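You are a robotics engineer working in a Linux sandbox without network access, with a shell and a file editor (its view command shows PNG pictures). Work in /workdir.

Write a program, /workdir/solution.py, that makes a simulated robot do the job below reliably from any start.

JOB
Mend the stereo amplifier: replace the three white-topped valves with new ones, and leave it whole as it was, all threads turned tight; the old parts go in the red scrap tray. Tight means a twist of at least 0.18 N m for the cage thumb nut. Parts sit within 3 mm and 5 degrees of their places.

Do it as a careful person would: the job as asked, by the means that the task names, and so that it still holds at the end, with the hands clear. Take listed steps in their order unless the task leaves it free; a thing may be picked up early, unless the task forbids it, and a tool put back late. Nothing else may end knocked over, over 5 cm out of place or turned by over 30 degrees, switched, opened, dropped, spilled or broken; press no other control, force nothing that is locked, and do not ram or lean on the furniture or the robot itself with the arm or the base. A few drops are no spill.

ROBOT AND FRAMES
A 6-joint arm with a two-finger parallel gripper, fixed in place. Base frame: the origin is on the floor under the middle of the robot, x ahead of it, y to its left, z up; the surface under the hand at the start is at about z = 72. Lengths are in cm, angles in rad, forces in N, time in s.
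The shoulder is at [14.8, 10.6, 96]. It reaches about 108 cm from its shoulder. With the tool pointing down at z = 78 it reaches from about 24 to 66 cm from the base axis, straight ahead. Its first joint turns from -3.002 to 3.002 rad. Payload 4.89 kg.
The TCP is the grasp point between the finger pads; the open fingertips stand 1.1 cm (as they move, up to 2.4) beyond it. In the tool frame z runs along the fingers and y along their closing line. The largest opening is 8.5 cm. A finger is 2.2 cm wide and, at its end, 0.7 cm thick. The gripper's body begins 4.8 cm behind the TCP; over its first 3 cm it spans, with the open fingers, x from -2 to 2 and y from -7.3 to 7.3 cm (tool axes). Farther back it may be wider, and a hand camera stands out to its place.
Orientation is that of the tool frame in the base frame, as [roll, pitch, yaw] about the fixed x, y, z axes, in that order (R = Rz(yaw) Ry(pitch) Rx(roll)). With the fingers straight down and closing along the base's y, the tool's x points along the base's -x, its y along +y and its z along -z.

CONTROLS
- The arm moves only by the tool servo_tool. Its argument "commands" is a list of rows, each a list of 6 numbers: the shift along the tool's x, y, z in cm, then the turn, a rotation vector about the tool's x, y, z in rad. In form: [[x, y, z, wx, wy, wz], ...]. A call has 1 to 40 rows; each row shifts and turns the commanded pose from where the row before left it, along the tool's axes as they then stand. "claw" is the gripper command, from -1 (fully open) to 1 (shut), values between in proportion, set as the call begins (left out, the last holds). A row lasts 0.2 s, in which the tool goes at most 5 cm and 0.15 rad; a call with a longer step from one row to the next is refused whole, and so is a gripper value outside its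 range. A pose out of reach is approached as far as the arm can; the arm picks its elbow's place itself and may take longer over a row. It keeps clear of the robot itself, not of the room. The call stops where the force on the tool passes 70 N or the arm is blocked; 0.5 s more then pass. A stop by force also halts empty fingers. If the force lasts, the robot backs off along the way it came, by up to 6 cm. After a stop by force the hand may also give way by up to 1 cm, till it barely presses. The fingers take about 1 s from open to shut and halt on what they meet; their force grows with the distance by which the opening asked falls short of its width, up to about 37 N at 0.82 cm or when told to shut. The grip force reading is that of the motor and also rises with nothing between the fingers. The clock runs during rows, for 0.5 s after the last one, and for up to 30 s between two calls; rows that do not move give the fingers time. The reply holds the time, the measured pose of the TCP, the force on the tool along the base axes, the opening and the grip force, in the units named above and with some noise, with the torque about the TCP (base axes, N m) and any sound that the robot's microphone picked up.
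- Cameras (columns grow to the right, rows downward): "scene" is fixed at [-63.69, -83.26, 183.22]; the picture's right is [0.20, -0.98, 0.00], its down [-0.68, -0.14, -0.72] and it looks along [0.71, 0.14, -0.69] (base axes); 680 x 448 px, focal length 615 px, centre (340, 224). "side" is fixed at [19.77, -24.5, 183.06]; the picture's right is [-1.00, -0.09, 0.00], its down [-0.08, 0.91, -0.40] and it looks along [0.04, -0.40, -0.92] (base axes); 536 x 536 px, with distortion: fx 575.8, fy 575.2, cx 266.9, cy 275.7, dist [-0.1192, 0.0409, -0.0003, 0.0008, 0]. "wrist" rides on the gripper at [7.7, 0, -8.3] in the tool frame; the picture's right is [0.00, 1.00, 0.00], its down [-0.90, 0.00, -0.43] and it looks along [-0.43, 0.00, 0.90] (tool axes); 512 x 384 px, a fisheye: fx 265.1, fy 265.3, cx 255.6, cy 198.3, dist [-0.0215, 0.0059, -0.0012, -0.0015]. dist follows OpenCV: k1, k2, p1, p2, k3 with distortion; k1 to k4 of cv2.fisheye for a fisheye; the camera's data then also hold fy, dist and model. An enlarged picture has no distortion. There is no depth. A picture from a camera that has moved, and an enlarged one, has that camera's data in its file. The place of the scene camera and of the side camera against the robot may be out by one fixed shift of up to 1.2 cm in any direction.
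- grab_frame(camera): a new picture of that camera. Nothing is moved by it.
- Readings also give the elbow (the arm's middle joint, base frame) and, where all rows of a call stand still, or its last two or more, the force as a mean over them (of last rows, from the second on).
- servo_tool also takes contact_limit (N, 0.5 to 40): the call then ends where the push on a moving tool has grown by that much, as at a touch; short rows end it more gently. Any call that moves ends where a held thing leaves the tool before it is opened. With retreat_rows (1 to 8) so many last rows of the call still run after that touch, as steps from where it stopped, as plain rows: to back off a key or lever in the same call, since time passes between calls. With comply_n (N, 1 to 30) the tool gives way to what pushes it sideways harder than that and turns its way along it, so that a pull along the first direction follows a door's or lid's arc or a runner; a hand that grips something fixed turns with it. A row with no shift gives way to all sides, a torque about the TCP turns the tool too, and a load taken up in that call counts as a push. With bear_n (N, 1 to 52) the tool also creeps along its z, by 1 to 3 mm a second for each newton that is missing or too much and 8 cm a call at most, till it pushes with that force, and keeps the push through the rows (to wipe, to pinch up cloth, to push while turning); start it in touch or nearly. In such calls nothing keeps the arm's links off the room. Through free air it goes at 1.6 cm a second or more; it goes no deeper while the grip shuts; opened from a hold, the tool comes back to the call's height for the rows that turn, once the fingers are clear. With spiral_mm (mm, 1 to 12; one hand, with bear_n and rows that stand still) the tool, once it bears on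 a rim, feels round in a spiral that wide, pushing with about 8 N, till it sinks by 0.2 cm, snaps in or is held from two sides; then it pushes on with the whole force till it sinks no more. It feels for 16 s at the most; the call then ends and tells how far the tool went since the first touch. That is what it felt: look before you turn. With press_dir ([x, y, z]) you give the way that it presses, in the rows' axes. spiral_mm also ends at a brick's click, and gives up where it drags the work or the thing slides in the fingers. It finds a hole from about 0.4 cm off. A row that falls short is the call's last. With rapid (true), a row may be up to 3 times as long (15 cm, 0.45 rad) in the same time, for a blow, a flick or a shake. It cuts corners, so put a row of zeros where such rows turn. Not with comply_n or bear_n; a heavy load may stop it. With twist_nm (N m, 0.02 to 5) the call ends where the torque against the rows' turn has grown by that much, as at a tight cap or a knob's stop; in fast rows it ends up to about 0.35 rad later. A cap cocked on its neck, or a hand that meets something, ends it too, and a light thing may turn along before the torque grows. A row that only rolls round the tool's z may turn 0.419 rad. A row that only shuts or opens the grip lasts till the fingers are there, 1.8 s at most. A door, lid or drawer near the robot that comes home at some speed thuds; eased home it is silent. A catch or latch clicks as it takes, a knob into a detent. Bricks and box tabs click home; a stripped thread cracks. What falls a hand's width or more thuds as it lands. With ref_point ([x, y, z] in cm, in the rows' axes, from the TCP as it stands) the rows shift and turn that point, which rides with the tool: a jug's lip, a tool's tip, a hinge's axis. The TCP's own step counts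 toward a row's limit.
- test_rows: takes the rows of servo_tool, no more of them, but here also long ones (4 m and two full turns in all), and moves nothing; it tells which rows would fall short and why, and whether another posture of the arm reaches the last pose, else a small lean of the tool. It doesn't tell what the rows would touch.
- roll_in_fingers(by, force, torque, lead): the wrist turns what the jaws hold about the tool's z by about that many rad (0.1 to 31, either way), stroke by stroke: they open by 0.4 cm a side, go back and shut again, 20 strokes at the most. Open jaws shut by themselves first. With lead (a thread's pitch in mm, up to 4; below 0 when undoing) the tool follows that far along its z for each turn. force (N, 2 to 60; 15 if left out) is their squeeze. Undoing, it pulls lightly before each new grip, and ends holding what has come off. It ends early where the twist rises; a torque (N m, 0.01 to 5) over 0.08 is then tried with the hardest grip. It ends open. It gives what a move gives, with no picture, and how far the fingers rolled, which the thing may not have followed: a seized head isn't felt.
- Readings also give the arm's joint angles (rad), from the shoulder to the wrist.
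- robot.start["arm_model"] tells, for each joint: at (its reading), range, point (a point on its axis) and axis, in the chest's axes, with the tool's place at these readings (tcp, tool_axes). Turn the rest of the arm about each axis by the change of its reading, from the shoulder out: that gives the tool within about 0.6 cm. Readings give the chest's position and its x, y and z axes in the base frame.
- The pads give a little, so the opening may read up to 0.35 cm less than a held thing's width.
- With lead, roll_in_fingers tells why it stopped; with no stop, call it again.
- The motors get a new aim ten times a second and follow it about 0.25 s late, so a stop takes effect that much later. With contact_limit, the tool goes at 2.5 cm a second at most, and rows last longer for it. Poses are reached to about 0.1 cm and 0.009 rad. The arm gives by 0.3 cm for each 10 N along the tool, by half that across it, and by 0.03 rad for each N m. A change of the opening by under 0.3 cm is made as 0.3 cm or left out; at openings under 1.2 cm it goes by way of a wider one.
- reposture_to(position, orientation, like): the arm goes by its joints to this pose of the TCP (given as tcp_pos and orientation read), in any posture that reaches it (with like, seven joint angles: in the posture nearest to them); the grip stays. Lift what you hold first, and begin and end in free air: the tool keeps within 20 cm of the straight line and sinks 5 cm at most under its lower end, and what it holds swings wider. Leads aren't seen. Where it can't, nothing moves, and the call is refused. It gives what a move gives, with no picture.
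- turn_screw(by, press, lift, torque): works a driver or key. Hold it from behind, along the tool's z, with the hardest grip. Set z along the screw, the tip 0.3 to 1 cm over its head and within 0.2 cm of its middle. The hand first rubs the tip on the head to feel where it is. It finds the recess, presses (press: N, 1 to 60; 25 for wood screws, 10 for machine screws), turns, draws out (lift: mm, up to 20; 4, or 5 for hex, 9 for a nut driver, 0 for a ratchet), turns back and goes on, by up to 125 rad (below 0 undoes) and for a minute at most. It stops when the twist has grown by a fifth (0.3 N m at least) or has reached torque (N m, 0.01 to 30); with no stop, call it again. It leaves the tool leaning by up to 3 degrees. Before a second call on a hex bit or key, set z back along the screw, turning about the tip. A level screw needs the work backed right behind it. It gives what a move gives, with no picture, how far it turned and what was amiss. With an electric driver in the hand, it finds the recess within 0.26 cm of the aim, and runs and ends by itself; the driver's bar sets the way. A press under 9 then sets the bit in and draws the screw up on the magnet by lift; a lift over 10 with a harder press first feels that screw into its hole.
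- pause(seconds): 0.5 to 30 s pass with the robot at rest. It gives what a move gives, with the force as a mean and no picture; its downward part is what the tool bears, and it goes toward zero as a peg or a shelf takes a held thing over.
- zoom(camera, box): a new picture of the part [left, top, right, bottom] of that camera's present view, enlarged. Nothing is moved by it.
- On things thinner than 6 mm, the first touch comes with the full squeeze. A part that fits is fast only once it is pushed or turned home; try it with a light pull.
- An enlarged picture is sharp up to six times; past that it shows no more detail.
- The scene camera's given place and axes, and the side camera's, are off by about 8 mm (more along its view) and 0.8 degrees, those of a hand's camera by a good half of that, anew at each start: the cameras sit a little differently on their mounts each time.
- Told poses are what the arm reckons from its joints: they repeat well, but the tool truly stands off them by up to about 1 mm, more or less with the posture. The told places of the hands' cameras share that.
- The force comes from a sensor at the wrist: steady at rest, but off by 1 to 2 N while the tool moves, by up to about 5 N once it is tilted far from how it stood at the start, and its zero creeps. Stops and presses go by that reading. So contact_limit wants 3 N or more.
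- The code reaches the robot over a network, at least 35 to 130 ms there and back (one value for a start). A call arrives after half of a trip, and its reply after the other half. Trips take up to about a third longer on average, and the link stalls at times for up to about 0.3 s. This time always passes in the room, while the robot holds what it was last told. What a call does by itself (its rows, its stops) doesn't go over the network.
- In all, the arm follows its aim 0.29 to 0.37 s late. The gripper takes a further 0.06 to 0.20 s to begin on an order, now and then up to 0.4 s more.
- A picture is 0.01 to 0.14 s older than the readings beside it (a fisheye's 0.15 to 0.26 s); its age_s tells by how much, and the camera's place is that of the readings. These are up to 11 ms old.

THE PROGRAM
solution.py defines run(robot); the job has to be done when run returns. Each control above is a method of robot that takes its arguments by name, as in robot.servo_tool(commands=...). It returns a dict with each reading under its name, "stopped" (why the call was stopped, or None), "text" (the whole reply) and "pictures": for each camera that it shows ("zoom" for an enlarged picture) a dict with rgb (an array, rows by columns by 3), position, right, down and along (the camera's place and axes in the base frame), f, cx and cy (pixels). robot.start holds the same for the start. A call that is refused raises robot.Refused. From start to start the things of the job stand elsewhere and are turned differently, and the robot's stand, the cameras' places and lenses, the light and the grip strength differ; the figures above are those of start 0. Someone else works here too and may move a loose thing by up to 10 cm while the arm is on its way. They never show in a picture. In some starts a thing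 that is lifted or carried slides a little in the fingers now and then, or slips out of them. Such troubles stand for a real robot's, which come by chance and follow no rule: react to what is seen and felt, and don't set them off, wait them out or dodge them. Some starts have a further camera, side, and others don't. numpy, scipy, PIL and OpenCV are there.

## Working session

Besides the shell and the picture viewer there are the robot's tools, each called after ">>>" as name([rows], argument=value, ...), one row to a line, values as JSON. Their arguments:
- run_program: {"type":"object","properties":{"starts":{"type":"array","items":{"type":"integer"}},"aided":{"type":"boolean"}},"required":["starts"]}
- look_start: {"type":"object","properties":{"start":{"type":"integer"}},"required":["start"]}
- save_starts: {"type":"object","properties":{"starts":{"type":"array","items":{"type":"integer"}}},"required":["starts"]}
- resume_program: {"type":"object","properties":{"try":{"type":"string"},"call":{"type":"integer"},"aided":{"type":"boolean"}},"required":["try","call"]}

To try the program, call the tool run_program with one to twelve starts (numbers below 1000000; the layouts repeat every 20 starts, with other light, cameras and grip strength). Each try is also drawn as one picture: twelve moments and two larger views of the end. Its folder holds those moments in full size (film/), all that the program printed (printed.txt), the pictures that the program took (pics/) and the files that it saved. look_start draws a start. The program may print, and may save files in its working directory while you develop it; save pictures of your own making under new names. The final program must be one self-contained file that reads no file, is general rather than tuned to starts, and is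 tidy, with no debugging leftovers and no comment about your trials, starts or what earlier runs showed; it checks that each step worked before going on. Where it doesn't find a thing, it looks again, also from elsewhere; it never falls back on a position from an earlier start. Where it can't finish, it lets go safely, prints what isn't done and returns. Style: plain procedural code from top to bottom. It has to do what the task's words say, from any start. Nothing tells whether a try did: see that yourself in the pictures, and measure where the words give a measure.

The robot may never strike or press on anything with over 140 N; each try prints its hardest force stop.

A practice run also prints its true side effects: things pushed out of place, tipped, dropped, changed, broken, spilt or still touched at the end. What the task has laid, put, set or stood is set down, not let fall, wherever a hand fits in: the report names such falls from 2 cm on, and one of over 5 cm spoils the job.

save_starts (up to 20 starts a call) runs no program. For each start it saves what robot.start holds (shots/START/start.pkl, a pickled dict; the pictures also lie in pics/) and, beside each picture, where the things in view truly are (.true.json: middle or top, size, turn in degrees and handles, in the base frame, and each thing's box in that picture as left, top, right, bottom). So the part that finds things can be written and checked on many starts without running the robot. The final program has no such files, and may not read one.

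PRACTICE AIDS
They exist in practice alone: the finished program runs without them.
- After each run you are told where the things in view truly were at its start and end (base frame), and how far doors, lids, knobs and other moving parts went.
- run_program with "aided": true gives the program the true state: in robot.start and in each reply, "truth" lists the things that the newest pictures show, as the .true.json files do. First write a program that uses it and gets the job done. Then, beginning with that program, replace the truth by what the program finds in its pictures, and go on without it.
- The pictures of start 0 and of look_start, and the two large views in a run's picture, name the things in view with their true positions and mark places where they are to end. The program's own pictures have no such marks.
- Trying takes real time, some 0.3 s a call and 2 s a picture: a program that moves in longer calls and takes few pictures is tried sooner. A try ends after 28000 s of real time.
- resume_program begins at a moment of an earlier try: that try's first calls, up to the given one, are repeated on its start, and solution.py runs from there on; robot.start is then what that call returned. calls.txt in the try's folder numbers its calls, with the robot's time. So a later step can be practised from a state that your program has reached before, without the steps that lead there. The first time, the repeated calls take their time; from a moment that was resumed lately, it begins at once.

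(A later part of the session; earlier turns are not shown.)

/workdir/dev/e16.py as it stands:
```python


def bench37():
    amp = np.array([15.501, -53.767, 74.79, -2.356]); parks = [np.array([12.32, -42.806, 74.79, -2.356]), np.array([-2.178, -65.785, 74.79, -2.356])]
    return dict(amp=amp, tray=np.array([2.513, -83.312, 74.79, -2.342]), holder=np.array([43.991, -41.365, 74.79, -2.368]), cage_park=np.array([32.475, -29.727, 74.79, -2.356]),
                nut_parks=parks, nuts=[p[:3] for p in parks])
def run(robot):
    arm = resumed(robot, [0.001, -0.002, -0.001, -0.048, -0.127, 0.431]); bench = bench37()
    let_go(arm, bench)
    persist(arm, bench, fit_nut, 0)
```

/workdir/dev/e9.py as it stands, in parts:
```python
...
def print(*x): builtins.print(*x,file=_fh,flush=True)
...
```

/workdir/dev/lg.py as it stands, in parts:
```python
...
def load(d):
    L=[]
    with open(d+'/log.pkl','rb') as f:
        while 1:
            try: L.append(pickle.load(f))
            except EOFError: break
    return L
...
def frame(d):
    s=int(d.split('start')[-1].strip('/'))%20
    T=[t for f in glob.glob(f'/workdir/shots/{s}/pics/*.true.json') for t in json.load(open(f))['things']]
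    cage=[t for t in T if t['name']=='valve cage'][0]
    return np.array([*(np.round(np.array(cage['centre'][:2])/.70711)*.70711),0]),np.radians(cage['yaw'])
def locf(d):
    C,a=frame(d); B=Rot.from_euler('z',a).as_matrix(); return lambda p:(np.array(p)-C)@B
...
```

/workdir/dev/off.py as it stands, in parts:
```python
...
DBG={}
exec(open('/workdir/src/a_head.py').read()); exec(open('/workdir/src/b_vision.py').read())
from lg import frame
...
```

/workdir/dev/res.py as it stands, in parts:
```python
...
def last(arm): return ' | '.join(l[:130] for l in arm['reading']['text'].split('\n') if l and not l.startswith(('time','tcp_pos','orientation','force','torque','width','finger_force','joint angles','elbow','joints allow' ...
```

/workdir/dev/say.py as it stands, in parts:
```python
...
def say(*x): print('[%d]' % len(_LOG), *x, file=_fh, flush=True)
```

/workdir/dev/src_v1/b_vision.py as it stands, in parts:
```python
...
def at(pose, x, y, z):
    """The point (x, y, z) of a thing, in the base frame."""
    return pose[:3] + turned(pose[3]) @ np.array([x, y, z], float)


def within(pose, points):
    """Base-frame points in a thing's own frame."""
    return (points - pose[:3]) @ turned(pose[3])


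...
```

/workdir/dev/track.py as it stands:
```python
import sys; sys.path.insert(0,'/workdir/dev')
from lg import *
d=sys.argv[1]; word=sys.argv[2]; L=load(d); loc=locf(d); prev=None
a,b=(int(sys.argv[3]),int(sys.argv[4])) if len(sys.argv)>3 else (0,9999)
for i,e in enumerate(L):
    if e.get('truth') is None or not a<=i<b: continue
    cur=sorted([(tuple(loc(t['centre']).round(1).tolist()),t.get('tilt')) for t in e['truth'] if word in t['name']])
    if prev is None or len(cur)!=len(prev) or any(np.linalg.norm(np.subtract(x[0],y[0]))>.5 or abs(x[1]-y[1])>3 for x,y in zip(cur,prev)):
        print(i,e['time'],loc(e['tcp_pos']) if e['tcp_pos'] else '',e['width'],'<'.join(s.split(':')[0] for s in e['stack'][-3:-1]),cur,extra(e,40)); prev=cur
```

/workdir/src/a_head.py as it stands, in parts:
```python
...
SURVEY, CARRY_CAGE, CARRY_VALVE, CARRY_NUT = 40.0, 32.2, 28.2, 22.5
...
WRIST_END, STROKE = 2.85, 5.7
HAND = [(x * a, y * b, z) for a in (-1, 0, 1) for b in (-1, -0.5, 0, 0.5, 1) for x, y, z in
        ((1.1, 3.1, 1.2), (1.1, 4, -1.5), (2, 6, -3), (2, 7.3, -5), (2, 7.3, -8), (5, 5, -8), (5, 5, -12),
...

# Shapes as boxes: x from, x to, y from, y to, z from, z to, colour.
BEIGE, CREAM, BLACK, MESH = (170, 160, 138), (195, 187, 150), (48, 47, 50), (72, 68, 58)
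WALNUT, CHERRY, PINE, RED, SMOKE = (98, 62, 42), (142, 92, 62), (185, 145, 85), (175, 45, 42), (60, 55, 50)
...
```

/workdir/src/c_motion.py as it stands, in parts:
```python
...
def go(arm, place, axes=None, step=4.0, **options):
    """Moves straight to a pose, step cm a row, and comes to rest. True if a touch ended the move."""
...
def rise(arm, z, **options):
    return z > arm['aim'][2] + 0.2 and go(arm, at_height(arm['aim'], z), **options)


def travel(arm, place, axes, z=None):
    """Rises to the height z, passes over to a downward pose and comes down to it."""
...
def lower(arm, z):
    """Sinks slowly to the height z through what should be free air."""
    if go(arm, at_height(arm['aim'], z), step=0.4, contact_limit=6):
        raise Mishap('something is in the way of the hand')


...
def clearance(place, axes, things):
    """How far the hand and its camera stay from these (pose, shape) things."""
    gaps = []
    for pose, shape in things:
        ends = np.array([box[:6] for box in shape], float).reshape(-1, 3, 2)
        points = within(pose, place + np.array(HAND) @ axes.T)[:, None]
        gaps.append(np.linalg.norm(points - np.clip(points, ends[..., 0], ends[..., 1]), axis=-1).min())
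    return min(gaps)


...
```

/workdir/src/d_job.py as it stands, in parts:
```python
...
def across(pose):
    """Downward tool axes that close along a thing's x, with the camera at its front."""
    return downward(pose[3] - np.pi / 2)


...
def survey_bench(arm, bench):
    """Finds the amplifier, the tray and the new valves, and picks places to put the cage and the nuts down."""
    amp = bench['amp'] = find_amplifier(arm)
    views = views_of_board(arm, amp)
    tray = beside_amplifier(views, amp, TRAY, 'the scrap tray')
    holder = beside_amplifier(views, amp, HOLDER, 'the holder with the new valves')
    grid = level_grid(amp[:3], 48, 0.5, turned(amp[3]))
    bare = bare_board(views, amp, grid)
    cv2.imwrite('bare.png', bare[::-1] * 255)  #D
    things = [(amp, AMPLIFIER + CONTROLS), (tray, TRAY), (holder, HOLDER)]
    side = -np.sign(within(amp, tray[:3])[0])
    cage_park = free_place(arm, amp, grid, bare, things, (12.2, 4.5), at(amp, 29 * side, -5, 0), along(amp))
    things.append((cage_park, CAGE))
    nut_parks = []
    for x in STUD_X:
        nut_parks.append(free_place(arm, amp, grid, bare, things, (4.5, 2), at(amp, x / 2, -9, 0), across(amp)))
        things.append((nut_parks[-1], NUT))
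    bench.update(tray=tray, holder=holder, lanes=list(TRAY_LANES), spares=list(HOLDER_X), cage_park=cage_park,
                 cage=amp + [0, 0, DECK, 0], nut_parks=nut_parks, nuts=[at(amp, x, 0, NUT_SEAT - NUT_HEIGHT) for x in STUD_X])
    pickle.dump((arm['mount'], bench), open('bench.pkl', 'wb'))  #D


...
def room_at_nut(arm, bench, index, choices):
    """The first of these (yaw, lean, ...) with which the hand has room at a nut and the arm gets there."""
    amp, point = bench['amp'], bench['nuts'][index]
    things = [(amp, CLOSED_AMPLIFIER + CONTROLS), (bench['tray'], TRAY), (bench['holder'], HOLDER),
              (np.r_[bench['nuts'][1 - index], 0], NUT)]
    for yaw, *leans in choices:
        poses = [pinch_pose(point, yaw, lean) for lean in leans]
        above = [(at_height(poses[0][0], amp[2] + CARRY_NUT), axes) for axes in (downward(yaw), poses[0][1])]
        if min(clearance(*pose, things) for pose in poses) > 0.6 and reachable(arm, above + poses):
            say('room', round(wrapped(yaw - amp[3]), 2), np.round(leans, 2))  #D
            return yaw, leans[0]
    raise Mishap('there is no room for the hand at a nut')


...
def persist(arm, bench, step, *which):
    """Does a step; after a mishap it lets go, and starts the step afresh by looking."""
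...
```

>>> resume_program(try="016_start37", call=390, aided=true)

```text
start 37: the program crashed; ended at 951 s after 93 calls; force stops 0; side effects: va cage is still touched; picture: runs/018_start37/film.png
truly, at the start (base frame, cm): valve cage middle [15.6, -53.7, 86.4], turned -135.0 degrees; mirror-topped valve middle [48.1, -37.5, 79.6], turned -135.0 degrees; mirror-topped valve middle [44.2, -41.4, 79.6], turned -135.0 degrees; mirror-topped valve middle [13.9, -55.4, 84.4], turned -135.0 degrees; mirror-topped valve middle [40.3, -45.2, 79.6], turned -135.0 degrees; cage thumb nut middle [23.2, -46.1, 90.6], turned -135.0 degrees; cage thumb nut middle [7.9, -61.4, 90.6], turned -135.0 degrees; white-topped valve middle [20.4, -48.9, 84.4], turned -135.0 degrees; white-topped valve middle [17.2, -52.1, 84.4], turned -135.0 degrees; white-topped valve middle [10.7, -58.6, 84.4], turned -135.0 degrees; scrap top [2.5, -83.1, 75.2], turned -135.0 degrees; stereo amplifier middle [18.0, -56.2, 83.1], turned -135.0 degrees; beige repair board middle [17.7, -55.9, 74.0], turned -135.0 degrees; leaflet middle [41.0, -78.7, 85.3], turned -141.0 degrees
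truly, at the end (base frame, cm): valve cage middle [15.5, -53.8, 86.4], turned -135.0 degrees; mirror-topped valve middle [20.4, -48.9, 84.4], turned -134.0 degrees; mirror-topped valve middle [17.2, -52.1, 84.4], turned -133.0 degrees; mirror-topped valve middle [13.9, -55.4, 84.4], turned -135.0 degrees; mirror-topped valve middle [10.7, -58.6, 84.3], turned -132.0 degrees; cage thumb nut middle [20.3, -37.8, 75.5], turned 0.0 degrees; cage thumb nut middle [-2.2, -65.7, 75.5], turned -121.0 degrees; white-topped valve middle [-0.6, -87.1, 76.8], turned -134.0 degrees; white-topped valve middle [2.7, -82.8, 76.8], turned -134.0 degrees; white-topped valve middle [6.2, -79.4, 76.8], turned -132.0 degrees; scrap top [2.5, -83.1, 75.2], turned -135.0 degrees; beige repair board middle [17.7, -55.9, 74.0], turned -135.0 degrees; stereo amplifier middle [18.0, -56.2, 83.1], turned -135.0 degrees; blue lead plug middle [61.3, -26.4, 72.7], turned 137.0 degrees; leaflet middle [41.0, -78.7, 85.3], turned -141.0 degrees
truly, parts that move: badge press plunger slides from 0 (shut) to 31 (open) mm: -0 at the start, -0 to -0 on the way, -0 at the end; badge die slide slides from 0 (shut) to 100 (open) mm: 0 at the start, 0 to 0 on the way, 0 at the end
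mishap fit_nut (0,) something is in the way of the hand
mishap fit_nut (0,) something is in the way of the hand
mishap fit_nut (0,) something is in the way of the hand
mishap fit_nut (0,) something is in the way of the hand
mishap fit_nut (0,) something is in the way of the hand
Traceback (most recent call last):
  File "solution.py", line 1245, in run
    _run(_Proxy(robot))
    ~~~~^^^^^^^^^^^^^^^
  File "solution.py", line 1213, in run
    persist(arm, bench, fit_nut, 0)
    ~~~~~~~^^^^^^^^^^^^^^^^^^^^^^^^
  File "solution.py", line 1158, in persist
    raise last
  File "solution.py", line 1154, in persist
    return step(arm, bench, *which)
  File "solution.py", line 895, in fit_nut
    take_nut(arm, bench, index)
    ~~~~~~~~^^^^^^^^^^^^^^^^^^^
  File "solution.py", line 787, in take_nut
    pinch_nut(arm, point, OVERTURNED_RINGS if overturned else NUT_RINGS, yaw, lean, z)
    ~~~~~~~~~^^^^^^^^^^^^^^^^^^^^^^^^^^^^^^^^^^^^^^^^^^^^^^^^^^^^^^^^^^^^^^^^^^^^^^^^^
  File "solution.py", line 744, in pinch_nut
    lower(arm, place[2] + 3.4)
    ~~~~~^^^^^^^^^^^^^^^^^^^^^
  File "solution.py", line 416, in lower
    raise Mishap('something is in the way of the hand')
RuntimeError: something is in the way of the hand
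```

```bash
cd /workdir; cat runs/018_start37/dbg.txt; python3 dev/track.py runs/018_start37 nut | cut -c1-200
```

```text
[4] STEP fit_nut (0,) 825.7
[8] rings (1.4, 0) 0.3 [ 0.59 -0.86  0.  ] [np.float64(1.397)]
[12] overturned 0
[12] nut 0 [ -5.72 -11.29   1.4 ]
[13] tile [-6. -8.  1.] 0.33 [-13.   -7.3   6.6]
[14] tile [ 2. -8.  1.] 0.36 [ 4.6 -5.  16.5]
[15] tile [-14.  -8.   1.] 0.75 [-14.6  -7.9   1.4]
[16] overturned 0.69
[16] nut 0.69 [-14.58  -7.9    1.4 ]
[17] room -2.32 [0.]
[22] MISHAP something is in the way of the hand stopped in row 24: the force on the tool changed by as much as was asked; the commanded pose now lies on the row's line, as far along as the tool got
[25] STEP fit_nut (0,) 852.3
[30] rings (1.4, 0) 0.32 [ 0.59 -0.85  0.  ] [np.float64(1.399)]
[34] overturned 0.7
[34] nut 0.7 [-14.62  -7.87   1.4 ]
[35] room -2.32 [0.]
[40] MISHAP something is in the way of the hand stopped in row 24: the force on the tool changed by as much as was asked; the commanded pose now lies on the row's line, as far along as the tool got
[43] STEP fit_nut (0,) 878.5
[48] rings (1.4, 0) 0.3 [ 0.47 -0.82  0.  ] [np.float64(1.375)]
[52] overturned 0.7
[52] nut 0.7 [-14.61  -7.86   1.4 ]
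[53] room -2.32 [0.]
[58] MISHAP something is in the way of the hand stopped in row 24: the force on the tool changed by as much as was asked; the commanded pose now lies on the row's line, as far along as the tool got
[61] STEP fit_nut (0,) 904.5
[66] rings (1.4, 0) 0.28 [ 0.42 -0.84  0.  ] [np.float64(1.412)]
[70] overturned 0.7
[70] nut 0.7 [-14.62  -7.88   1.4 ]
[71] room -2.32 [0.]
[76] MISHAP something is in the way of the hand stopped in row 24: the force on the tool changed by as much as was asked; the commanded pose now lies on the row's line, as far along as the tool got
[79] STEP fit_nut (0,) 930.7
[84] rings (1.4, 0) 0.29 [ 0.06 -0.43  0.  ] [np.float64(1.37)]
[88] overturned 0.69
[88] nut 0.69 [-14.61  -7.89   1.4 ]
[89] room -2.32 [0.]
[94] MISHAP something is in the way of the hand stopped in row 24: the force on the tool changed by as much as was asked; the commanded pose now lies on the row's line, as far along as the tool got
0 822.5 [ -5.36  -9.95 106.9 ] 6.02 <module><_run_code [((-14.6, -7.9, 75.5), 180), ((21.0, -4.1, 75.5), 0)] 
```

```bash
cd /workdir; python3 - <<'E'
import sys; sys.path.insert(0,'dev')
from lg import *
L=load('runs/018_start37'); C,a=frame('x_start37'); B=Rot.from_euler('z',a).as_matrix(); loc=locf('x_start37')
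for i,e in enumerate(L):
    if e['stopped']:
        R=B.T@Rot.from_euler('xyz',e['orientation']).as_matrix(); print(i,loc(e['tcp_pos']),R[:,0],R[:,1],np.array(e['force'])@B,np.array(e['torque'])@B,e['width'],e['joint angles'])
E
ls runs/018_start37 runs/018_start37/film
```

```text
21 [-14.43  -7.83  81.55] [-0.68 -0.73 -0.  ] [-0.73  0.68 -0.  ] [-0.57 -0.99  1.  ] [ 0.16 -0.14  0.02] 4.29 [-1.548, 0.145, 0.0, 2.398, 2.546, 1.571, -0.012]
39 [-14.47  -7.89  81.54] [-0.68 -0.73 -0.  ] [-0.73  0.68 -0.  ] [-0.49 -0.78  0.6 ] [ 0.09 -0.12  0.05] 4.29 [-1.55, 0.141, 0.0, 2.402, 2.55, 1.571, -0.014]
57 [-14.52  -7.83  81.53] [-0.68 -0.73 -0.  ] [-0.73  0.68 -0.  ] [-0.85 -0.99  2.1 ] [ 0.16 -0.15  0.03] 4.32 [-1.548, 0.143, 0.0, 2.4, 2.548, 1.571, -0.014]
75 [-14.5   -7.86  81.52] [-0.68 -0.73 -0.01] [-0.73  0.68 -0.  ] [-1.06 -1.06  1.5 ] [ 0.19 -0.18  0.06] 4.32 [-1.548, 0.143, 0.0, 2.402, 2.552, 1.571, -0.012]
93 [-14.44  -7.85  81.51] [-0.68 -0.73 -0.  ] [-0.73  0.68  0.  ] [-0.99 -1.13  1.6 ] [ 0.18 -0.21  0.06] 4.32 [-1.552, 0.143, 0.0, 2.4, 2.546, 1.569, -0.012]
runs/018_start37:
calls.txt
dbg.txt
film
film.png
log.pkl
pics
printed.txt
solution.py

runs/018_start37/film:
00_0s.png
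01_38s.png
02_78s.png
03_119s.png
04_171s.png
05_241s.png
06_301s.png
07_420s.png
08_579s.png
09_731s.png
10_855s.png
11_951s.png
```

View /workdir/runs/018_start37/film.png

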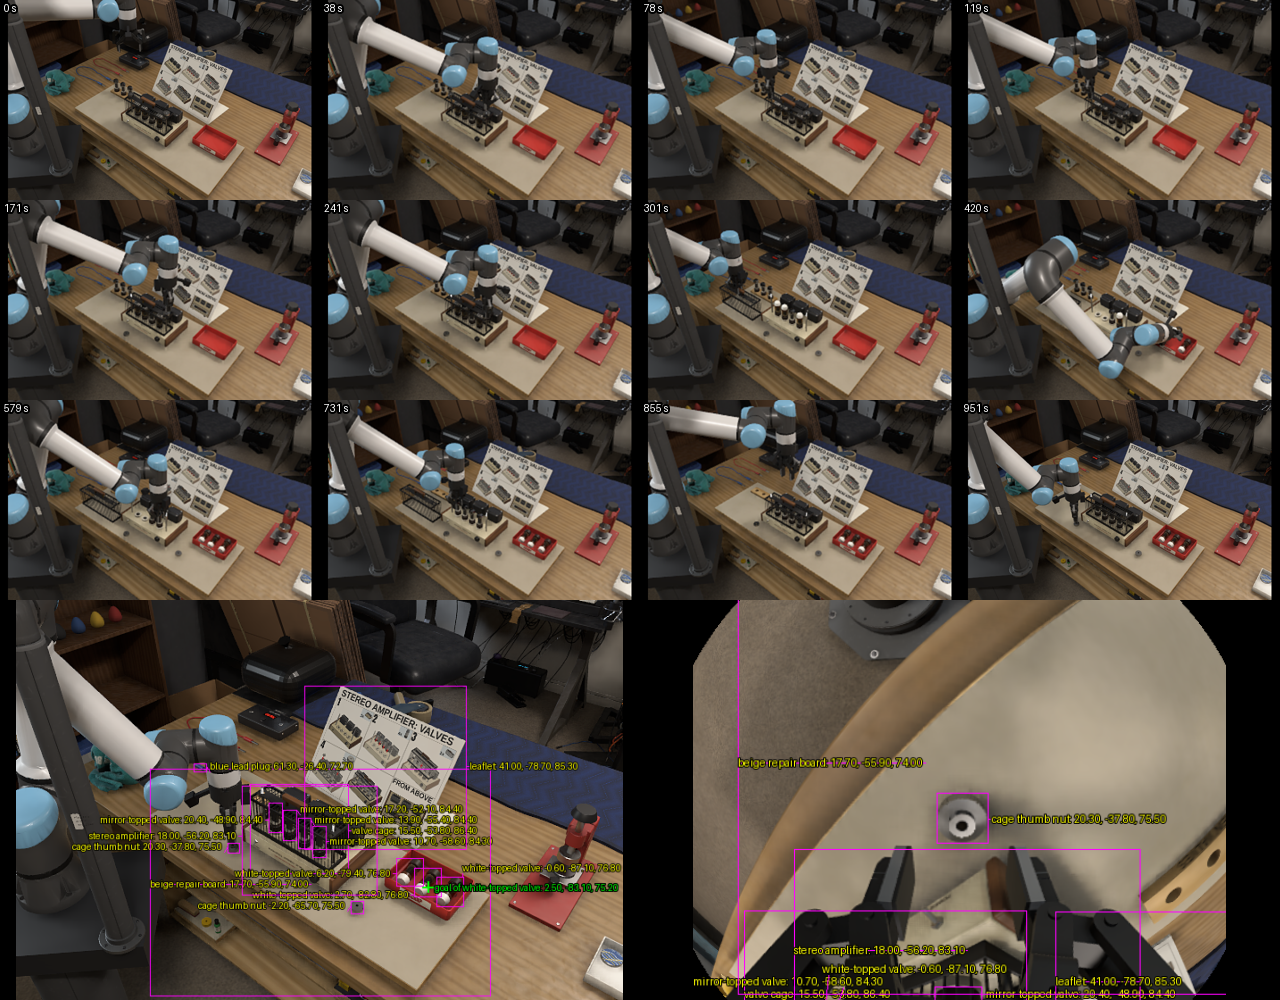

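```bash
cd /workdir; python3 - <<'E'
import re
p='src/a_head.py'; s=open(p).read()
a=s.index("HAND = ["); b=s.index("\n# Shapes as boxes")
s=s[:a]+'''# The fingers, the body and the camera as balls: x, y, z in the tool frame, and radius.
HAND = np.array([(0, side * y, z, radius) for side in (-1, 1) for y, z, radius in
                 ((2.3, 0.8, 1.2), (2.9, -1.2, 1.3), (4.3, -3, 1.8), (5.3, -5, 2.2), (2, -5.5, 2.4), (5.3, -7.5, 2.2))]
                + [(0, 0, z, 6) for z in (-11, -14.5, -18, -22, -26)] + [(8.5, 0, -8.5, 3)])
'''+s[b:]
open(p,'w').write(s)
p='src/c_motion.py'; s=open(p).read()
s=s.replace("""        points = within(pose, place + np.array(HAND) @ axes.T)[:, None]
        gaps.append(np.linalg.norm(points - np.clip(points, ends[..., 0], ends[..., 1]), axis=-1).min())""",
"""        points = within(pose, place + HAND[:, :3] @ axes.T)[:, None]
        gaps.append(np.min(np.linalg.norm(points - np.clip(points, ends[..., 0], ends[..., 1]), axis=-1) - HAND[:, 3:]))""")
open(p,'w').write(s)
p='src/d_job.py'; s=open(p).read()
s=s.replace("for pose in poses) > 0.6 and","for pose in poses) > 0.2 and")
open(p,'w').write(s)
p='dev/e16.py'; s=open(p).read()
s=s.replace("""    persist(arm, bench, fit_nut, 0)
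""","""    amp = bench['amp']
    for z in (2.6, 6):
        travel(arm, at(amp, 0, -11, 8), across(amp), amp[2] + CARRY_NUT); lower(arm, amp[2] + z)
        go(arm, at(amp, 0, -6.5, z), step=0.1, contact_limit=3); say('touch', z, within(amp, arm['place']), last(arm)[:40])
        go(arm, at(amp, 0, -11, z)); rise(arm, amp[2] + CARRY_NUT)
    try: persist(arm, bench, fit_nut, 0)
    except Mishap as m: say('END', m)
""")
open(p,'w').write(s)
E
dev/build.sh dev dev/res.py dev/e16.py
```

```text
1251 solution.py
```

>>> resume_program(try="016_start37", call=390, aided=true)

```text
start 37: the program ran to its end; ended at 1123 s after 163 calls; force stops 0; side effects: none; picture: runs/019_start37/film.png
truly, at the start (base frame, cm): valve cage middle [15.6, -53.7, 86.4], turned -135.0 degrees; mirror-topped valve middle [48.1, -37.5, 79.6], turned -135.0 degrees; mirror-topped valve middle [44.2, -41.4, 79.6], turned -135.0 degrees; mirror-topped valve middle [13.9, -55.4, 84.4], turned -135.0 degrees; mirror-topped valve middle [40.3, -45.2, 79.6], turned -135.0 degrees; cage thumb nut middle [23.2, -46.1, 90.6], turned -135.0 degrees; cage thumb nut middle [7.9, -61.4, 90.6], turned -135.0 degrees; white-topped valve middle [20.4, -48.9, 84.4], turned -135.0 degrees; white-topped valve middle [17.2, -52.1, 84.4], turned -135.0 degrees; white-topped valve middle [10.7, -58.6, 84.4], turned -135.0 degrees; scrap top [2.5, -83.1, 75.2], turned -135.0 degrees; stereo amplifier middle [18.0, -56.2, 83.1], turned -135.0 degrees; beige repair board middle [17.7, -55.9, 74.0], turned -135.0 degrees; leaflet middle [41.0, -78.7, 85.3], turned -141.0 degrees
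truly, at the end (base frame, cm): valve cage middle [15.7, -53.9, 86.4], turned -135.0 degrees; mirror-topped valve middle [20.4, -48.9, 84.3], turned -134.0 degrees; mirror-topped valve middle [17.2, -52.1, 84.4], turned -133.0 degrees; mirror-topped valve middle [13.9, -55.4, 84.4], turned -135.0 degrees; mirror-topped valve middle [10.7, -58.6, 84.3], turned -132.0 degrees; cage thumb nut middle [23.2, -46.1, 90.6], turned 141.0 degrees; cage thumb nut middle [-2.2, -65.7, 75.5], turned -121.0 degrees; white-topped valve middle [-0.6, -87.1, 76.8], turned -134.0 degrees; white-topped valve middle [2.7, -82.8, 76.8], turned -134.0 degrees; white-topped valve middle [6.2, -79.4, 76.8], turned -132.0 degrees; scrap top [2.5, -83.1, 75.2], turned -135.0 degrees; stereo amplifier middle [18.0, -56.2, 83.1], turned -135.0 degrees; beige repair board middle [17.7, -55.9, 74.0], turned -135.0 degrees; leaflet middle [41.0, -78.7, 85.3], turned -141.0 degrees
```

```bash
cd /workdir; cat runs/019_start37/dbg.txt | cut -c1-200; python3 dev/track.py runs/019_start37 nut | cut -c1-200
```

```text
[8] touch 2.6 [ 0.02240673 -8.40608993  2.51      ] stopped in row 28: the force on the tool
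[14] touch 6 [ 0.07190008 -8.42731276  6.04      ] stopped in row 28: the force on the tool
[16] STEP fit_nut (0,) 858.4
[20] rings (1.4, 0) 0.32 [ 0.63 -0.86  0.  ] [np.float64(1.397)]
[24] overturned 0
[24] nut 0 [ -5.02 -11.29   1.4 ]
[25] tile [-6. -8.  1.] 0.33 [-3.4 -2.1 16.5]
[26] tile [ 2. -8.  1.] 0.37 [ 4.6 -5.  16.5]
[27] tile [-14.  -8.   1.] 0.73 [-14.5  -7.8   1.4]
[28] overturned 0.69
[28] nut 0.69 [-14.62  -7.89   1.4 ]
[29] room -1.57 [-0.26]
[34] rings (1.4, -0.6) 0.62 [ 0.04 -0.04  0.  ] [np.float64(1.443), np.float64(0.74), np.float64(0.332)]
[49] overturned 0.66
[49] nut 0.66 [-28.91  -5.01   1.4 ]
[54] room 2.26 [-0.61  0.96]
[60] rings (1.4, -0.6) 0.67 [0.02 0.02 0.  ] [np.float64(1.431), np.float64(0.74), np.float64(0.323)]
[82] overturned 0.43
[82] nut 0.74 [-30.22  -3.38   1.4 ]
[83] room -1.57 [0.]
[88] rings (1.4, 0) 0.79 [0.02 0.01 0.  ] [np.float64(1.405), np.float64(0.331)]
[92] rings (1.4, 0) 0.78 [ 0.03 -0.04  0.  ] [np.float64(1.414), np.float64(0.334)]
[92] nut in hand [-0.05 -0.    2.5 ]
[97] nut touch -0.01
[98] spiral stopped in row 3: it sank and bears again, or is held from two sides; the commanded pose is now the measured one False
[106] stroke False 31.21 0.07
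[111] stroke False 25.52 0.08
[116] stroke False 19.82 0.06
[121] stroke False 14.12 0.06
[126] stroke False 8.43 0.07
[131] stroke False 2.73 0.07
[136] stroke True -0.22 -0.02
[162] tighten 0.03 [0.09, 0.1, 0.15, 0.1, 0.18, 0.12, 0.13, 0.01, 0.04, 0.07, 0.11, 0.16, 0.16, 0.28, 0.27, 0.32, 0.25, 0.25, 0.17, 0.21, 0.14, 0.09]
0 822.5 [ -5.36  -9.95 106.9 ] 6.02 <module><_run_code [((-14.6, -7.9, 75.5), 180), ((21.0, -4.1, 75.5), 0)] 
37 886.9 [-14.62  -8.29  97.32] 2.69 set_down<take_nut [((-14.6, -7.9, 95.3), 180), ((21.0, -4.1, 75.5), 0)] 
38 888.9 [-28.95  -5.39  97.26] 2.69 take_nut<fit_nut [((-29.0, -5.0, 95.1), 179), ((21.0, -4.1, 75.5), 0)] 
39 890.8 [-28.91  -5.41  81.48] 2.69 take_nut<fit_nut [((-28.9, -5.1, 79.1), 174), ((21.0, -4.1, 75.5), 0)] 
40 893.4 [-28.91  -5.33  78.71] 2.69 take_nut<fit_nut [((-28.9, -4.9, 76.4), 174), ((21.0, -4.1, 75.5), 0)] 
41 895.9 [-28.9   -5.32  77.98] 2.69 take_nut<fit_nut [((-28.9, -4.9, 75.6), 174), ((21.0, -4.1, 75.5), 0)] stopped in row 10: the force on the tool
42 897.2 [-28.91  -5.33  77.98] 4.29 take_nut<fit_nut [((-29.0, -5.0, 75.5), 180), ((21.0, -4.1, 75.5), 0)] 
63 926.0 [-29.38  -4.39  79.03] 2.75 take_nut<fit_nut [((-28.8, -5.0, 77.0), 180), ((21.0, -4.1, 75.5), 0)] 
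64 929.5 [-28.26  -5.82  78.77] 2.75 take_nut<fit_nut [((-29.6, -4.2, 77.9), 90), ((21.0, -4.1, 75.5), 0)] 
65 934.0 [-28.25  -5.82  77.08] 2.75 take_nut<fit_nut [((-29.6, -4.2, 76.3), 90), ((21.0, -4.1, 75.5), 0)] stopped in row 19: the force on the tool
71 944.9 [-30.42  -3.09  78.96] 2.72 take_nut<fit_nut [((-29.5, -4.2, 77.6), 90), ((21.0, -4.1, 75.5), 0)] 
72 948.4 [-29.4   -4.46  78.71] 2.72 take_nut<fit_nut [((-30.3, -3.5, 77.2), 1), ((21.0, -4.1, 75.5), 0)] 
73 952.9 [-29.35  -4.44  77.08] 2.72 take_nut<fit_nut [((-30.2, -3.4, 75.6), 1), ((21.0, -4.1, 75.5), 0)] stopped in row 19: the force on the tool
92 984.5 [-30.2   -3.42  97.24] 2.75 travel<fit_nut [((-30.3, -3.5, 95.5), 0), ((21.0, -4.1, 75.5), 0)] 
93 986.7 [-10.76  -0.    97.26] 2.75 travel<fit_nut [((-10.8, 0.0, 95.5), 0), ((21.0, -4.1, 75.5), 0)] 
94 988.0 [-10.74   0.    95.46] 2.75 start_thread<fit_nut [((-10.8, 0.0, 93.7), 0), ((21.0, -4.1, 75.5), 0)] 
96 995.4 [-10.79  -0.02  92.98] 2.75 start_thread<fit_nut [((-10.8, 0.0, 91.2), 0), ((21.0, -4.1, 75.5), 0)] stopped in row 27: the force on the tool
130 1073.8 [-10.79   0.01  92.3 ] 2.75 screw_down<fit_nut [((-10.8, 0.0, 90.6), 0), ((21.0, -4.1, 75.5), 0)] 
```

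```bash
cd /workdir && ls && wc -l src/*.py && cat dev/build.sh && cat src/a_head.py src/b_vision.py
```

```text
__pycache__
dev
pics
runs
shots
solution.py
src
start0
summ.py
v
   59 src/a_head.py
  205 src/b_vision.py
  227 src/c_motion.py
  696 src/d_job.py
 1187 total
#!/bin/bash
# build.sh dev [extra files] | final
cd /workdir
if [ "$1" = final ]; then cat src/[a-z]_*.py | grep -v '#D$' > solution.py
else shift; cat src/[a-z]_*.py dev/say.py "$@" dev/proxy.py > solution.py; fi
python3 -m py_compile solution.py && python3 -m pyflakes solution.py 2>/dev/null; wc -l solution.py
"""Replaces the white-topped valves of the stereo amplifier and closes it again.

Lengths are in cm. The pose of a thing is (x, y, z, yaw) of the middle of its underside. The
amplifier's own origin lies midway between its two studs, x along the valves, y to the back.
"""
import cv2
import numpy as np
from scipy.optimize import least_squares
from scipy.spatial.transform import Rotation

Mishap = RuntimeError
UP = np.array([0.0, 0.0, 1.0])
STILL = [0.0] * 6
BENCH_Z = 72 + 2.8  # top of the repair board, until it has been felt

# The amplifier and its parts; heights are above the board.
STUD_X = (-10.8, 10.8)
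SOCKET_X = (-6.9, -2.3, 2.3, 6.9)
HOLDER_X = (-5.5, 0.0, 5.5)
DECK, SOCKET_TOP, NUT_SEAT, STUD_TOP = 5.2, 5.4, 16.5, 16.6
CAGE_PLATE, CAGE_TOP = 9.9, 12.8
NUT_HEIGHT, NUT_WIDTH, HANDLE_WIDTH = 1.4, 2.75, 1.4
VALVE_LENGTH, VALVE_WIDTH, VALVE_IN_SOCKET, VALVE_IN_HOLDER = 8.5, 3.1, 5.3, 0.5
TRAY_FLOOR, TRAY_RIM, TRAY_LANES = 0.4, 3.5, (4.7, 0.0, -4.7)
LEDGES = (0, -2.8, DECK, 11.2, DECK + CAGE_PLATE)  # where a dropped nut may come to rest
THREAD, RISE = 12 * np.pi, 0.1 / (2 * np.pi)  # the turn that takes a nut off, and its rise for each radian
TIGHT = 0.18

# The hand. Heights of the tool are above the board, or above the top of the part that it grips.
SURVEY, CARRY_CAGE, CARRY_VALVE, CARRY_NUT = 40.0, 32.2, 28.2, 22.5
NUT_GRIP, CAGE_GRIP, VALVE_GRIP, SHUT_TIPS = 1.1, -0.2, -1.7, 2.37
WRIST_END, STROKE = 2.85, 5.7
# The fingers, the body and the camera as balls: x, y, z in the tool frame, and radius.
HAND = np.array([(0, side * y, z, radius) for side in (-1, 1) for y, z, radius in
                 ((2.3, 0.8, 1.2), (2.9, -1.2, 1.3), (4.3, -3, 1.8), (5.3, -5, 2.2), (2, -5.5, 2.4), (5.3, -7.5, 2.2))]
                + [(0, 0, z, 6) for z in (-11, -14.5, -18, -22, -26)] + [(8.5, 0, -8.5, 3)])

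# Shapes as boxes: x from, x to, y from, y to, z from, z to, colour.
BEIGE, CREAM, BLACK, MESH = (170, 160, 138), (195, 187, 150), (48, 47, 50), (72, 68, 58)
WALNUT, CHERRY, PINE, RED, SMOKE = (98, 62, 42), (142, 92, 62), (185, 145, 85), (175, 45, 42), (60, 55, 50)
AMPLIFIER = [(-13.6, 13.6, -4.4, 12.3, 0, DECK, CREAM),
             (-14.5, -13.6, -4.5, 12.5, 0, 5.4, WALNUT), (13.6, 14.5, -4.5, 12.5, 0, 5.4, WALNUT),
             *[(x - 3.2, x + 3.2, 6.2, 11.2, DECK, 11.2, BLACK) for x in (-8, 0, 8)]]
CAGE = [(-12.2, 12.2, -3.4, 3.4, 0, 9.8, MESH), (-12.2, 12.2, -1.3, 1.3, 9.8, CAGE_PLATE, BLACK),
        (-3.5, 3.5, -0.7, 0.7, 11.4, CAGE_TOP, CHERRY)]
CONTROLS = [(-13, 13, -6.2, -4.4, 0, 4.2, None)]
NUT = [(-1.4, 1.4, -1.4, 1.4, 0, NUT_HEIGHT, None)]
CLOSED_AMPLIFIER = AMPLIFIER + [(*box[:4], box[4] + DECK, box[5] + DECK, box[6]) for box in CAGE]
HOLDER = [(-8.2, 8.2, -2.7, 2.7, 0, 1.2, PINE), *[(x - 1.2, x + 1.2, -1.2, 1.2, 1.2, 8.6, SMOKE) for x in HOLDER_X]]
TRAY = [(-8.2, 8.2, -5.7, 5.7, 0, TRAY_FLOOR, RED),
        *[(-8.6, 8.6, y - .2, y + .2, 0, TRAY_RIM, RED) for y in (-5.9, 5.9)],
        *[(x - .2, x + .2, -5.7, 5.7, 0, TRAY_RIM, RED) for x in (-8.4, 8.4)]]

# Round features as circles: radius, and height above the point that is sought.
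NUT_RINGS = [(1.4, 0), (0.33, 0)]
OVERTURNED_RINGS = [(1.4, -0.6), (0.75, 0), (0.33, 0)]
HOLE_RINGS = [(0.51, 0)]
SOCKET_RINGS = [(1.74, 0), (0.97, 0)]
VALVE_RINGS = [(1.5, -1.6), (1.2, -0.9)]


# ---------------------------------------------------------------- pictures

def turned(yaw):
    return Rotation.from_euler('z', yaw).as_matrix()


def at(pose, x, y, z):
    """The point (x, y, z) of a thing, in the base frame."""
    return pose[:3] + turned(pose[3]) @ np.array([x, y, z], float)


def within(pose, points):
    """Base-frame points in a thing's own frame."""
    return (points - pose[:3]) @ turned(pose[3])


def view_of(picture, mount=np.zeros(6)):
    """A picture with its camera's place; mount corrects that by a turn and a shift in the camera's axes."""
    axes = np.array([picture['right'], picture['down'], picture['along']], float).T
    return dict(picture, eye=picture['position'] + axes @ mount[3:],
                axes=axes @ Rotation.from_rotvec(mount[:3]).as_matrix())


def pixels(view, points):
    x, y, z = np.moveaxis((points - view['eye']) @ view['axes'], -1, 0)
    k = view.get('dist')
    if view.get('model') == 'fisheye':
        radius = np.hypot(x, y) + 1e-9
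        angle = np.arctan2(radius, z)
        scale = angle * np.polyval([*k[::-1], 1], angle ** 2) / radius
    else:
        scale = 1 / np.maximum(z, 1e-3)
        if k is not None:
            square = np.minimum((x * x + y * y) * scale ** 2, 1)
            scale = scale * (1 + k[0] * square + k[1] * square ** 2)
    return view['f'] * x * scale + view['cx'], view.get('fy', view['f']) * y * scale + view['cy']


def sample(view, image, points, border=cv2.BORDER_REPLICATE):
    """The image's values at a two-dimensional array of points."""
    u, v = pixels(view, points)
    return cv2.remap(image, u.astype(np.float32), v.astype(np.float32), cv2.INTER_LINEAR, borderMode=border)


def level_grid(centre, half, step, axes=np.eye(3)):
    ticks = np.arange(-round(half / step), round(half / step) + 1) * step
    x, y = np.meshgrid(ticks, ticks)
    return centre + x[..., None] * axes[:, 0] + y[..., None] * axes[:, 1]


def softened(view, image, point, blur):
    """The image blurred by so many cm at that point."""
    return cv2.GaussianBlur(image, (0, 0), max(blur * view['f'] / np.linalg.norm(point - view['eye']), 0.5))


def tones(rgb):
    """Brightness and two hues, on scales where light and colour cast only add a constant."""
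    r, g, b = np.moveaxis(np.log(np.asarray(rgb, np.float32) + 12), -1, 0)
    return np.stack([(r + g + b) / 3, 1.5 * (r - g), 1.5 * (g - b)], -1)


# ---------------------------------------------------------------- finding shapes

def skin(shape, spacing):
    """Points on a shape and on the board round it, with their tones."""
    low, high = np.min([box[0:4:2] for box in shape], 0) - 3, np.max([box[1:4:2] for box in shape], 0) + 3
    points, colours = [], []
    for box in [(low[0], high[0], low[1], high[1], 0, 0, BEIGE)] + [box for box in shape if box[6]]:
        ends = np.reshape(box[:6], (3, 2))
        ticks = [np.linspace(a, b, 2 * int(np.ceil((b - a) / spacing)) + 1)[1::2] for a, b in ends]
        for axis, side in ((0, 0), (0, 1), (1, 0), (1, 1), (2, 1)):
            if axis == 2 or ends[2, 1] - ends[2, 0] > 1:
                face = [[ends[axis, side] + 0.02 * (side - 0.5)] if i == axis else ticks[i] for i in range(3)]
                points += np.stack(np.meshgrid(*face), -1).reshape(-1, 3).tolist()
                colours += [np.multiply(box[6], 1 if axis == 2 else 0.75)] * (len(points) - len(colours))
    return np.array(points), tones(colours)


def unhidden(shape, points, eye):
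    """Which points are not covered by the shape itself, seen from eye."""
    ends = np.array([box[:6] for box in shape], float).reshape(-1, 3, 2)
    cuts = (ends[None] - points[:, None, :, None]) / (eye - points + 1e-9)[:, None, :, None]
    enter, leave = cuts.min(3).max(2), cuts.max(3).min(2)
    return ~((enter < leave) & (leave > 0)).any(1)


def likeness(view, image, points, wanted, poses):
    """For each pose, the share of the shape's pattern that the picture shows there."""
    cos, sin = np.cos(poses[:, 3:]), np.sin(poses[:, 3:])
    x, y, z = points.T
    placed = np.stack([cos * x - sin * y + poses[:, :1], sin * x + cos * y + poses[:, 1:2], z + poses[:, 2:3]], -1)
    seen = sample(view, image, placed, cv2.BORDER_CONSTANT)
    seen = seen - seen.mean(1, keepdims=True)
    wanted = wanted - wanted.mean(0)
    power = (wanted ** 2).sum()
    return np.einsum('ijk,jk->i', seen, wanted) / np.sqrt(power * np.maximum((seen ** 2).sum((1, 2)), power / 4))


def refine_shape(view, image, shape, surface, pose):
    points, wanted = surface
    moves = np.stack(np.meshgrid([0, -1, 1], [0, -1, 1], [0], [0, -0.08, 0.08]), -1).reshape(-1, 4)
    for step in (1.5, 0.7, 0.3, 0.12):
        shown = unhidden(shape, points, within(pose, view['eye']))
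        soft = softened(view, image, pose[:3], 0.15 + step / 2)
        for _ in range(6):
            scores = likeness(view, soft, points[shown], wanted[shown], pose + step * moves)
            pose = pose + step * moves[scores.argmax()]
            if scores.argmax() == 0:
                break
    return scores.max(), pose


def find_shape(view, shape, centre, reach, yaws=np.arange(-np.pi, np.pi, np.pi / 12)):
    """Score and pose of the best match of a shape that stands within reach of centre."""
    image = tones(view['rgb'])
    soft = softened(view, image, centre, 1.2)
    places = level_grid(centre, reach, 2.5).reshape(-1, 3)
    places = places[np.linalg.norm(places - centre, axis=1) <= reach]
    points, wanted = skin(shape, 2.5)
    guesses = []
    for yaw in yaws:
        shown = unhidden(shape, points, within(np.r_[centre, yaw], view['eye']))
        poses = np.c_[places, np.full(len(places), yaw)]
        scores = likeness(view, soft, points[shown], wanted[shown], poses)
        guesses.append((scores.max(), poses[scores.argmax()]))
    guesses.sort(key=lambda guess: -guess[0])
    surface = skin(shape, 0.8)
    return max((refine_shape(view, image, shape, surface, pose) for _, pose in guesses[:6]), key=lambda fit: fit[0])


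# ---------------------------------------------------------------- finding circles

def ring_map(view, image, centre, reach, step, ring, axes):
    """For each place round centre, the share of a circle's outline that shows as an edge."""
    radius, height = ring
    margin = int(radius / step) + 4
    grid = level_grid(centre + height * axes[:, 2], (round(reach / step) + margin) * step, step, axes)
    level = sample(view, image, grid)
    dx, dy = (cv2.Sobel(level, cv2.CV_32F, *order) / 8 for order in ((1, 0), (0, 1)))
    power = (dx * dx + dy * dy).sum(-1) + 0.02 ** 2
    x, y = np.meshgrid(*[np.arange(-margin, margin + 1)] * 2)
    band = np.exp(-0.5 * (np.hypot(x, y) - radius / step) ** 2)
    twice = 2 * np.arctan2(y, x)
    share = sum(cv2.filter2D(edge.sum(-1) / power, -1, band * wave / band.sum())
                for edge, wave in ((dx * dx - dy * dy, np.cos(twice)), (2 * dx * dy, np.sin(twice))))
    return share[margin:-margin, margin:-margin]


def ring_edge(view, image, centre, ring, axes, span):
    """The points of the sharpest edge near a circle, relative to its centre in its plane."""
    radius, height = ring
    angles = np.linspace(0, 2 * np.pi, 72, endpoint=False)
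    spokes = np.c_[np.cos(angles), np.sin(angles)]
    radii = radius + np.linspace(-span, span, 25)
    profile = sample(view, image, centre + height * axes[:, 2] + radii[:, None] * (spokes @ axes[:, :2].T)[:, None])
    slope = np.linalg.norm(profile[:, 4:] - profile[:, :-4], axis=-1)
    peak = slope.argmax(1)
    good = (peak > 0) & (peak < slope.shape[1] - 1) & (slope.max(1) > 0.02)
    return (radii[2:-2][peak, None] * spokes)[good]


def find_rings(view, rings, guess, reach, heights=(0,), axes=np.eye(3)):
    """Score and centre of the best set of coaxial circles near guess, trying these changes of height."""
    step = max(0.03, reach / 120, np.linalg.norm(guess - view['eye']) / view['f'])
    image = softened(view, np.log(view['rgb'].astype(np.float32) + 25), guess, 0.6 * step)
    score, centre = -1, guess
    for height in heights:
        ray = guess - view['eye']
        middle = guess + ray * height / (ray @ axes[:, 2])
        share = np.mean([ring_map(view, image, middle, reach, step, ring, axes) for ring in rings], 0)
        if share.max() > score:
            score, centre = share.max(), level_grid(middle, reach, step, axes).reshape(-1, 3)[share.argmax()]
    for span in (0.04 + 2 * step, 0.03 + step):
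        edges = [ring_edge(view, image, centre, ring, axes, span) for ring in rings]
        if sum(map(len, edges)) < 20:
            return 0, centre
        fit = least_squares(lambda c: np.concatenate([np.linalg.norm(edge - c[:2], axis=1) - radius
                                                      for edge, radius in zip(edges, c[2:])]),
                            [0, 0, *[ring[0] for ring in rings]], loss='cauchy', f_scale=0.015)
        centre = centre + axes[:, :2] @ fit.x[:2]
        rings = [(radius, ring[1]) for radius, ring in zip(fit.x[2:], rings)]
    DBG['rings'] = [round(r[0], 3) for r in rings]  #D
    return score, centre


def fit_mount(sightings, points, height=None):
    """The wrist camera's mount and the points that agree best with its (picture, index, point seen) sightings."""
    rays = [(view['eye'], view['axes'], np.array([view['right'], view['down'], view['along']]).T, view['position'],
             index, seen) for view, index, seen in sightings]

    def errors(guess):
        turn, found = Rotation.from_rotvec(guess[:3]).as_matrix(), guess[6:].reshape(-1, 3)
        misses = []
        for eye, axes, told, position, index, seen in rays:
            ray = told @ turn @ axes.T @ (seen - eye)
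            misses += list(np.cross(found[index] - position - told @ guess[3:6], ray / np.linalg.norm(ray)) / 0.015)
        level = found[:, 2] - (found[:, 2].mean() if height is None else height)
        return np.r_[misses, guess[:3] / 0.012, guess[3:6] / 0.5, level / 0.04]

    fit = least_squares(errors, np.r_[np.zeros(6), np.ravel(points)], x_scale=np.r_[[0.01] * 3, [0.3] * (3 + np.size(points))])
    fit = least_squares(errors, fit.x, loss='soft_l1', f_scale=2.0, x_scale='jac')
    miss = np.linalg.norm(fit.fun[:3 * len(rays)].reshape(-1, 3), axis=1) * 0.015
    return fit.x[:6], fit.x[6:].reshape(-1, 3), miss
```

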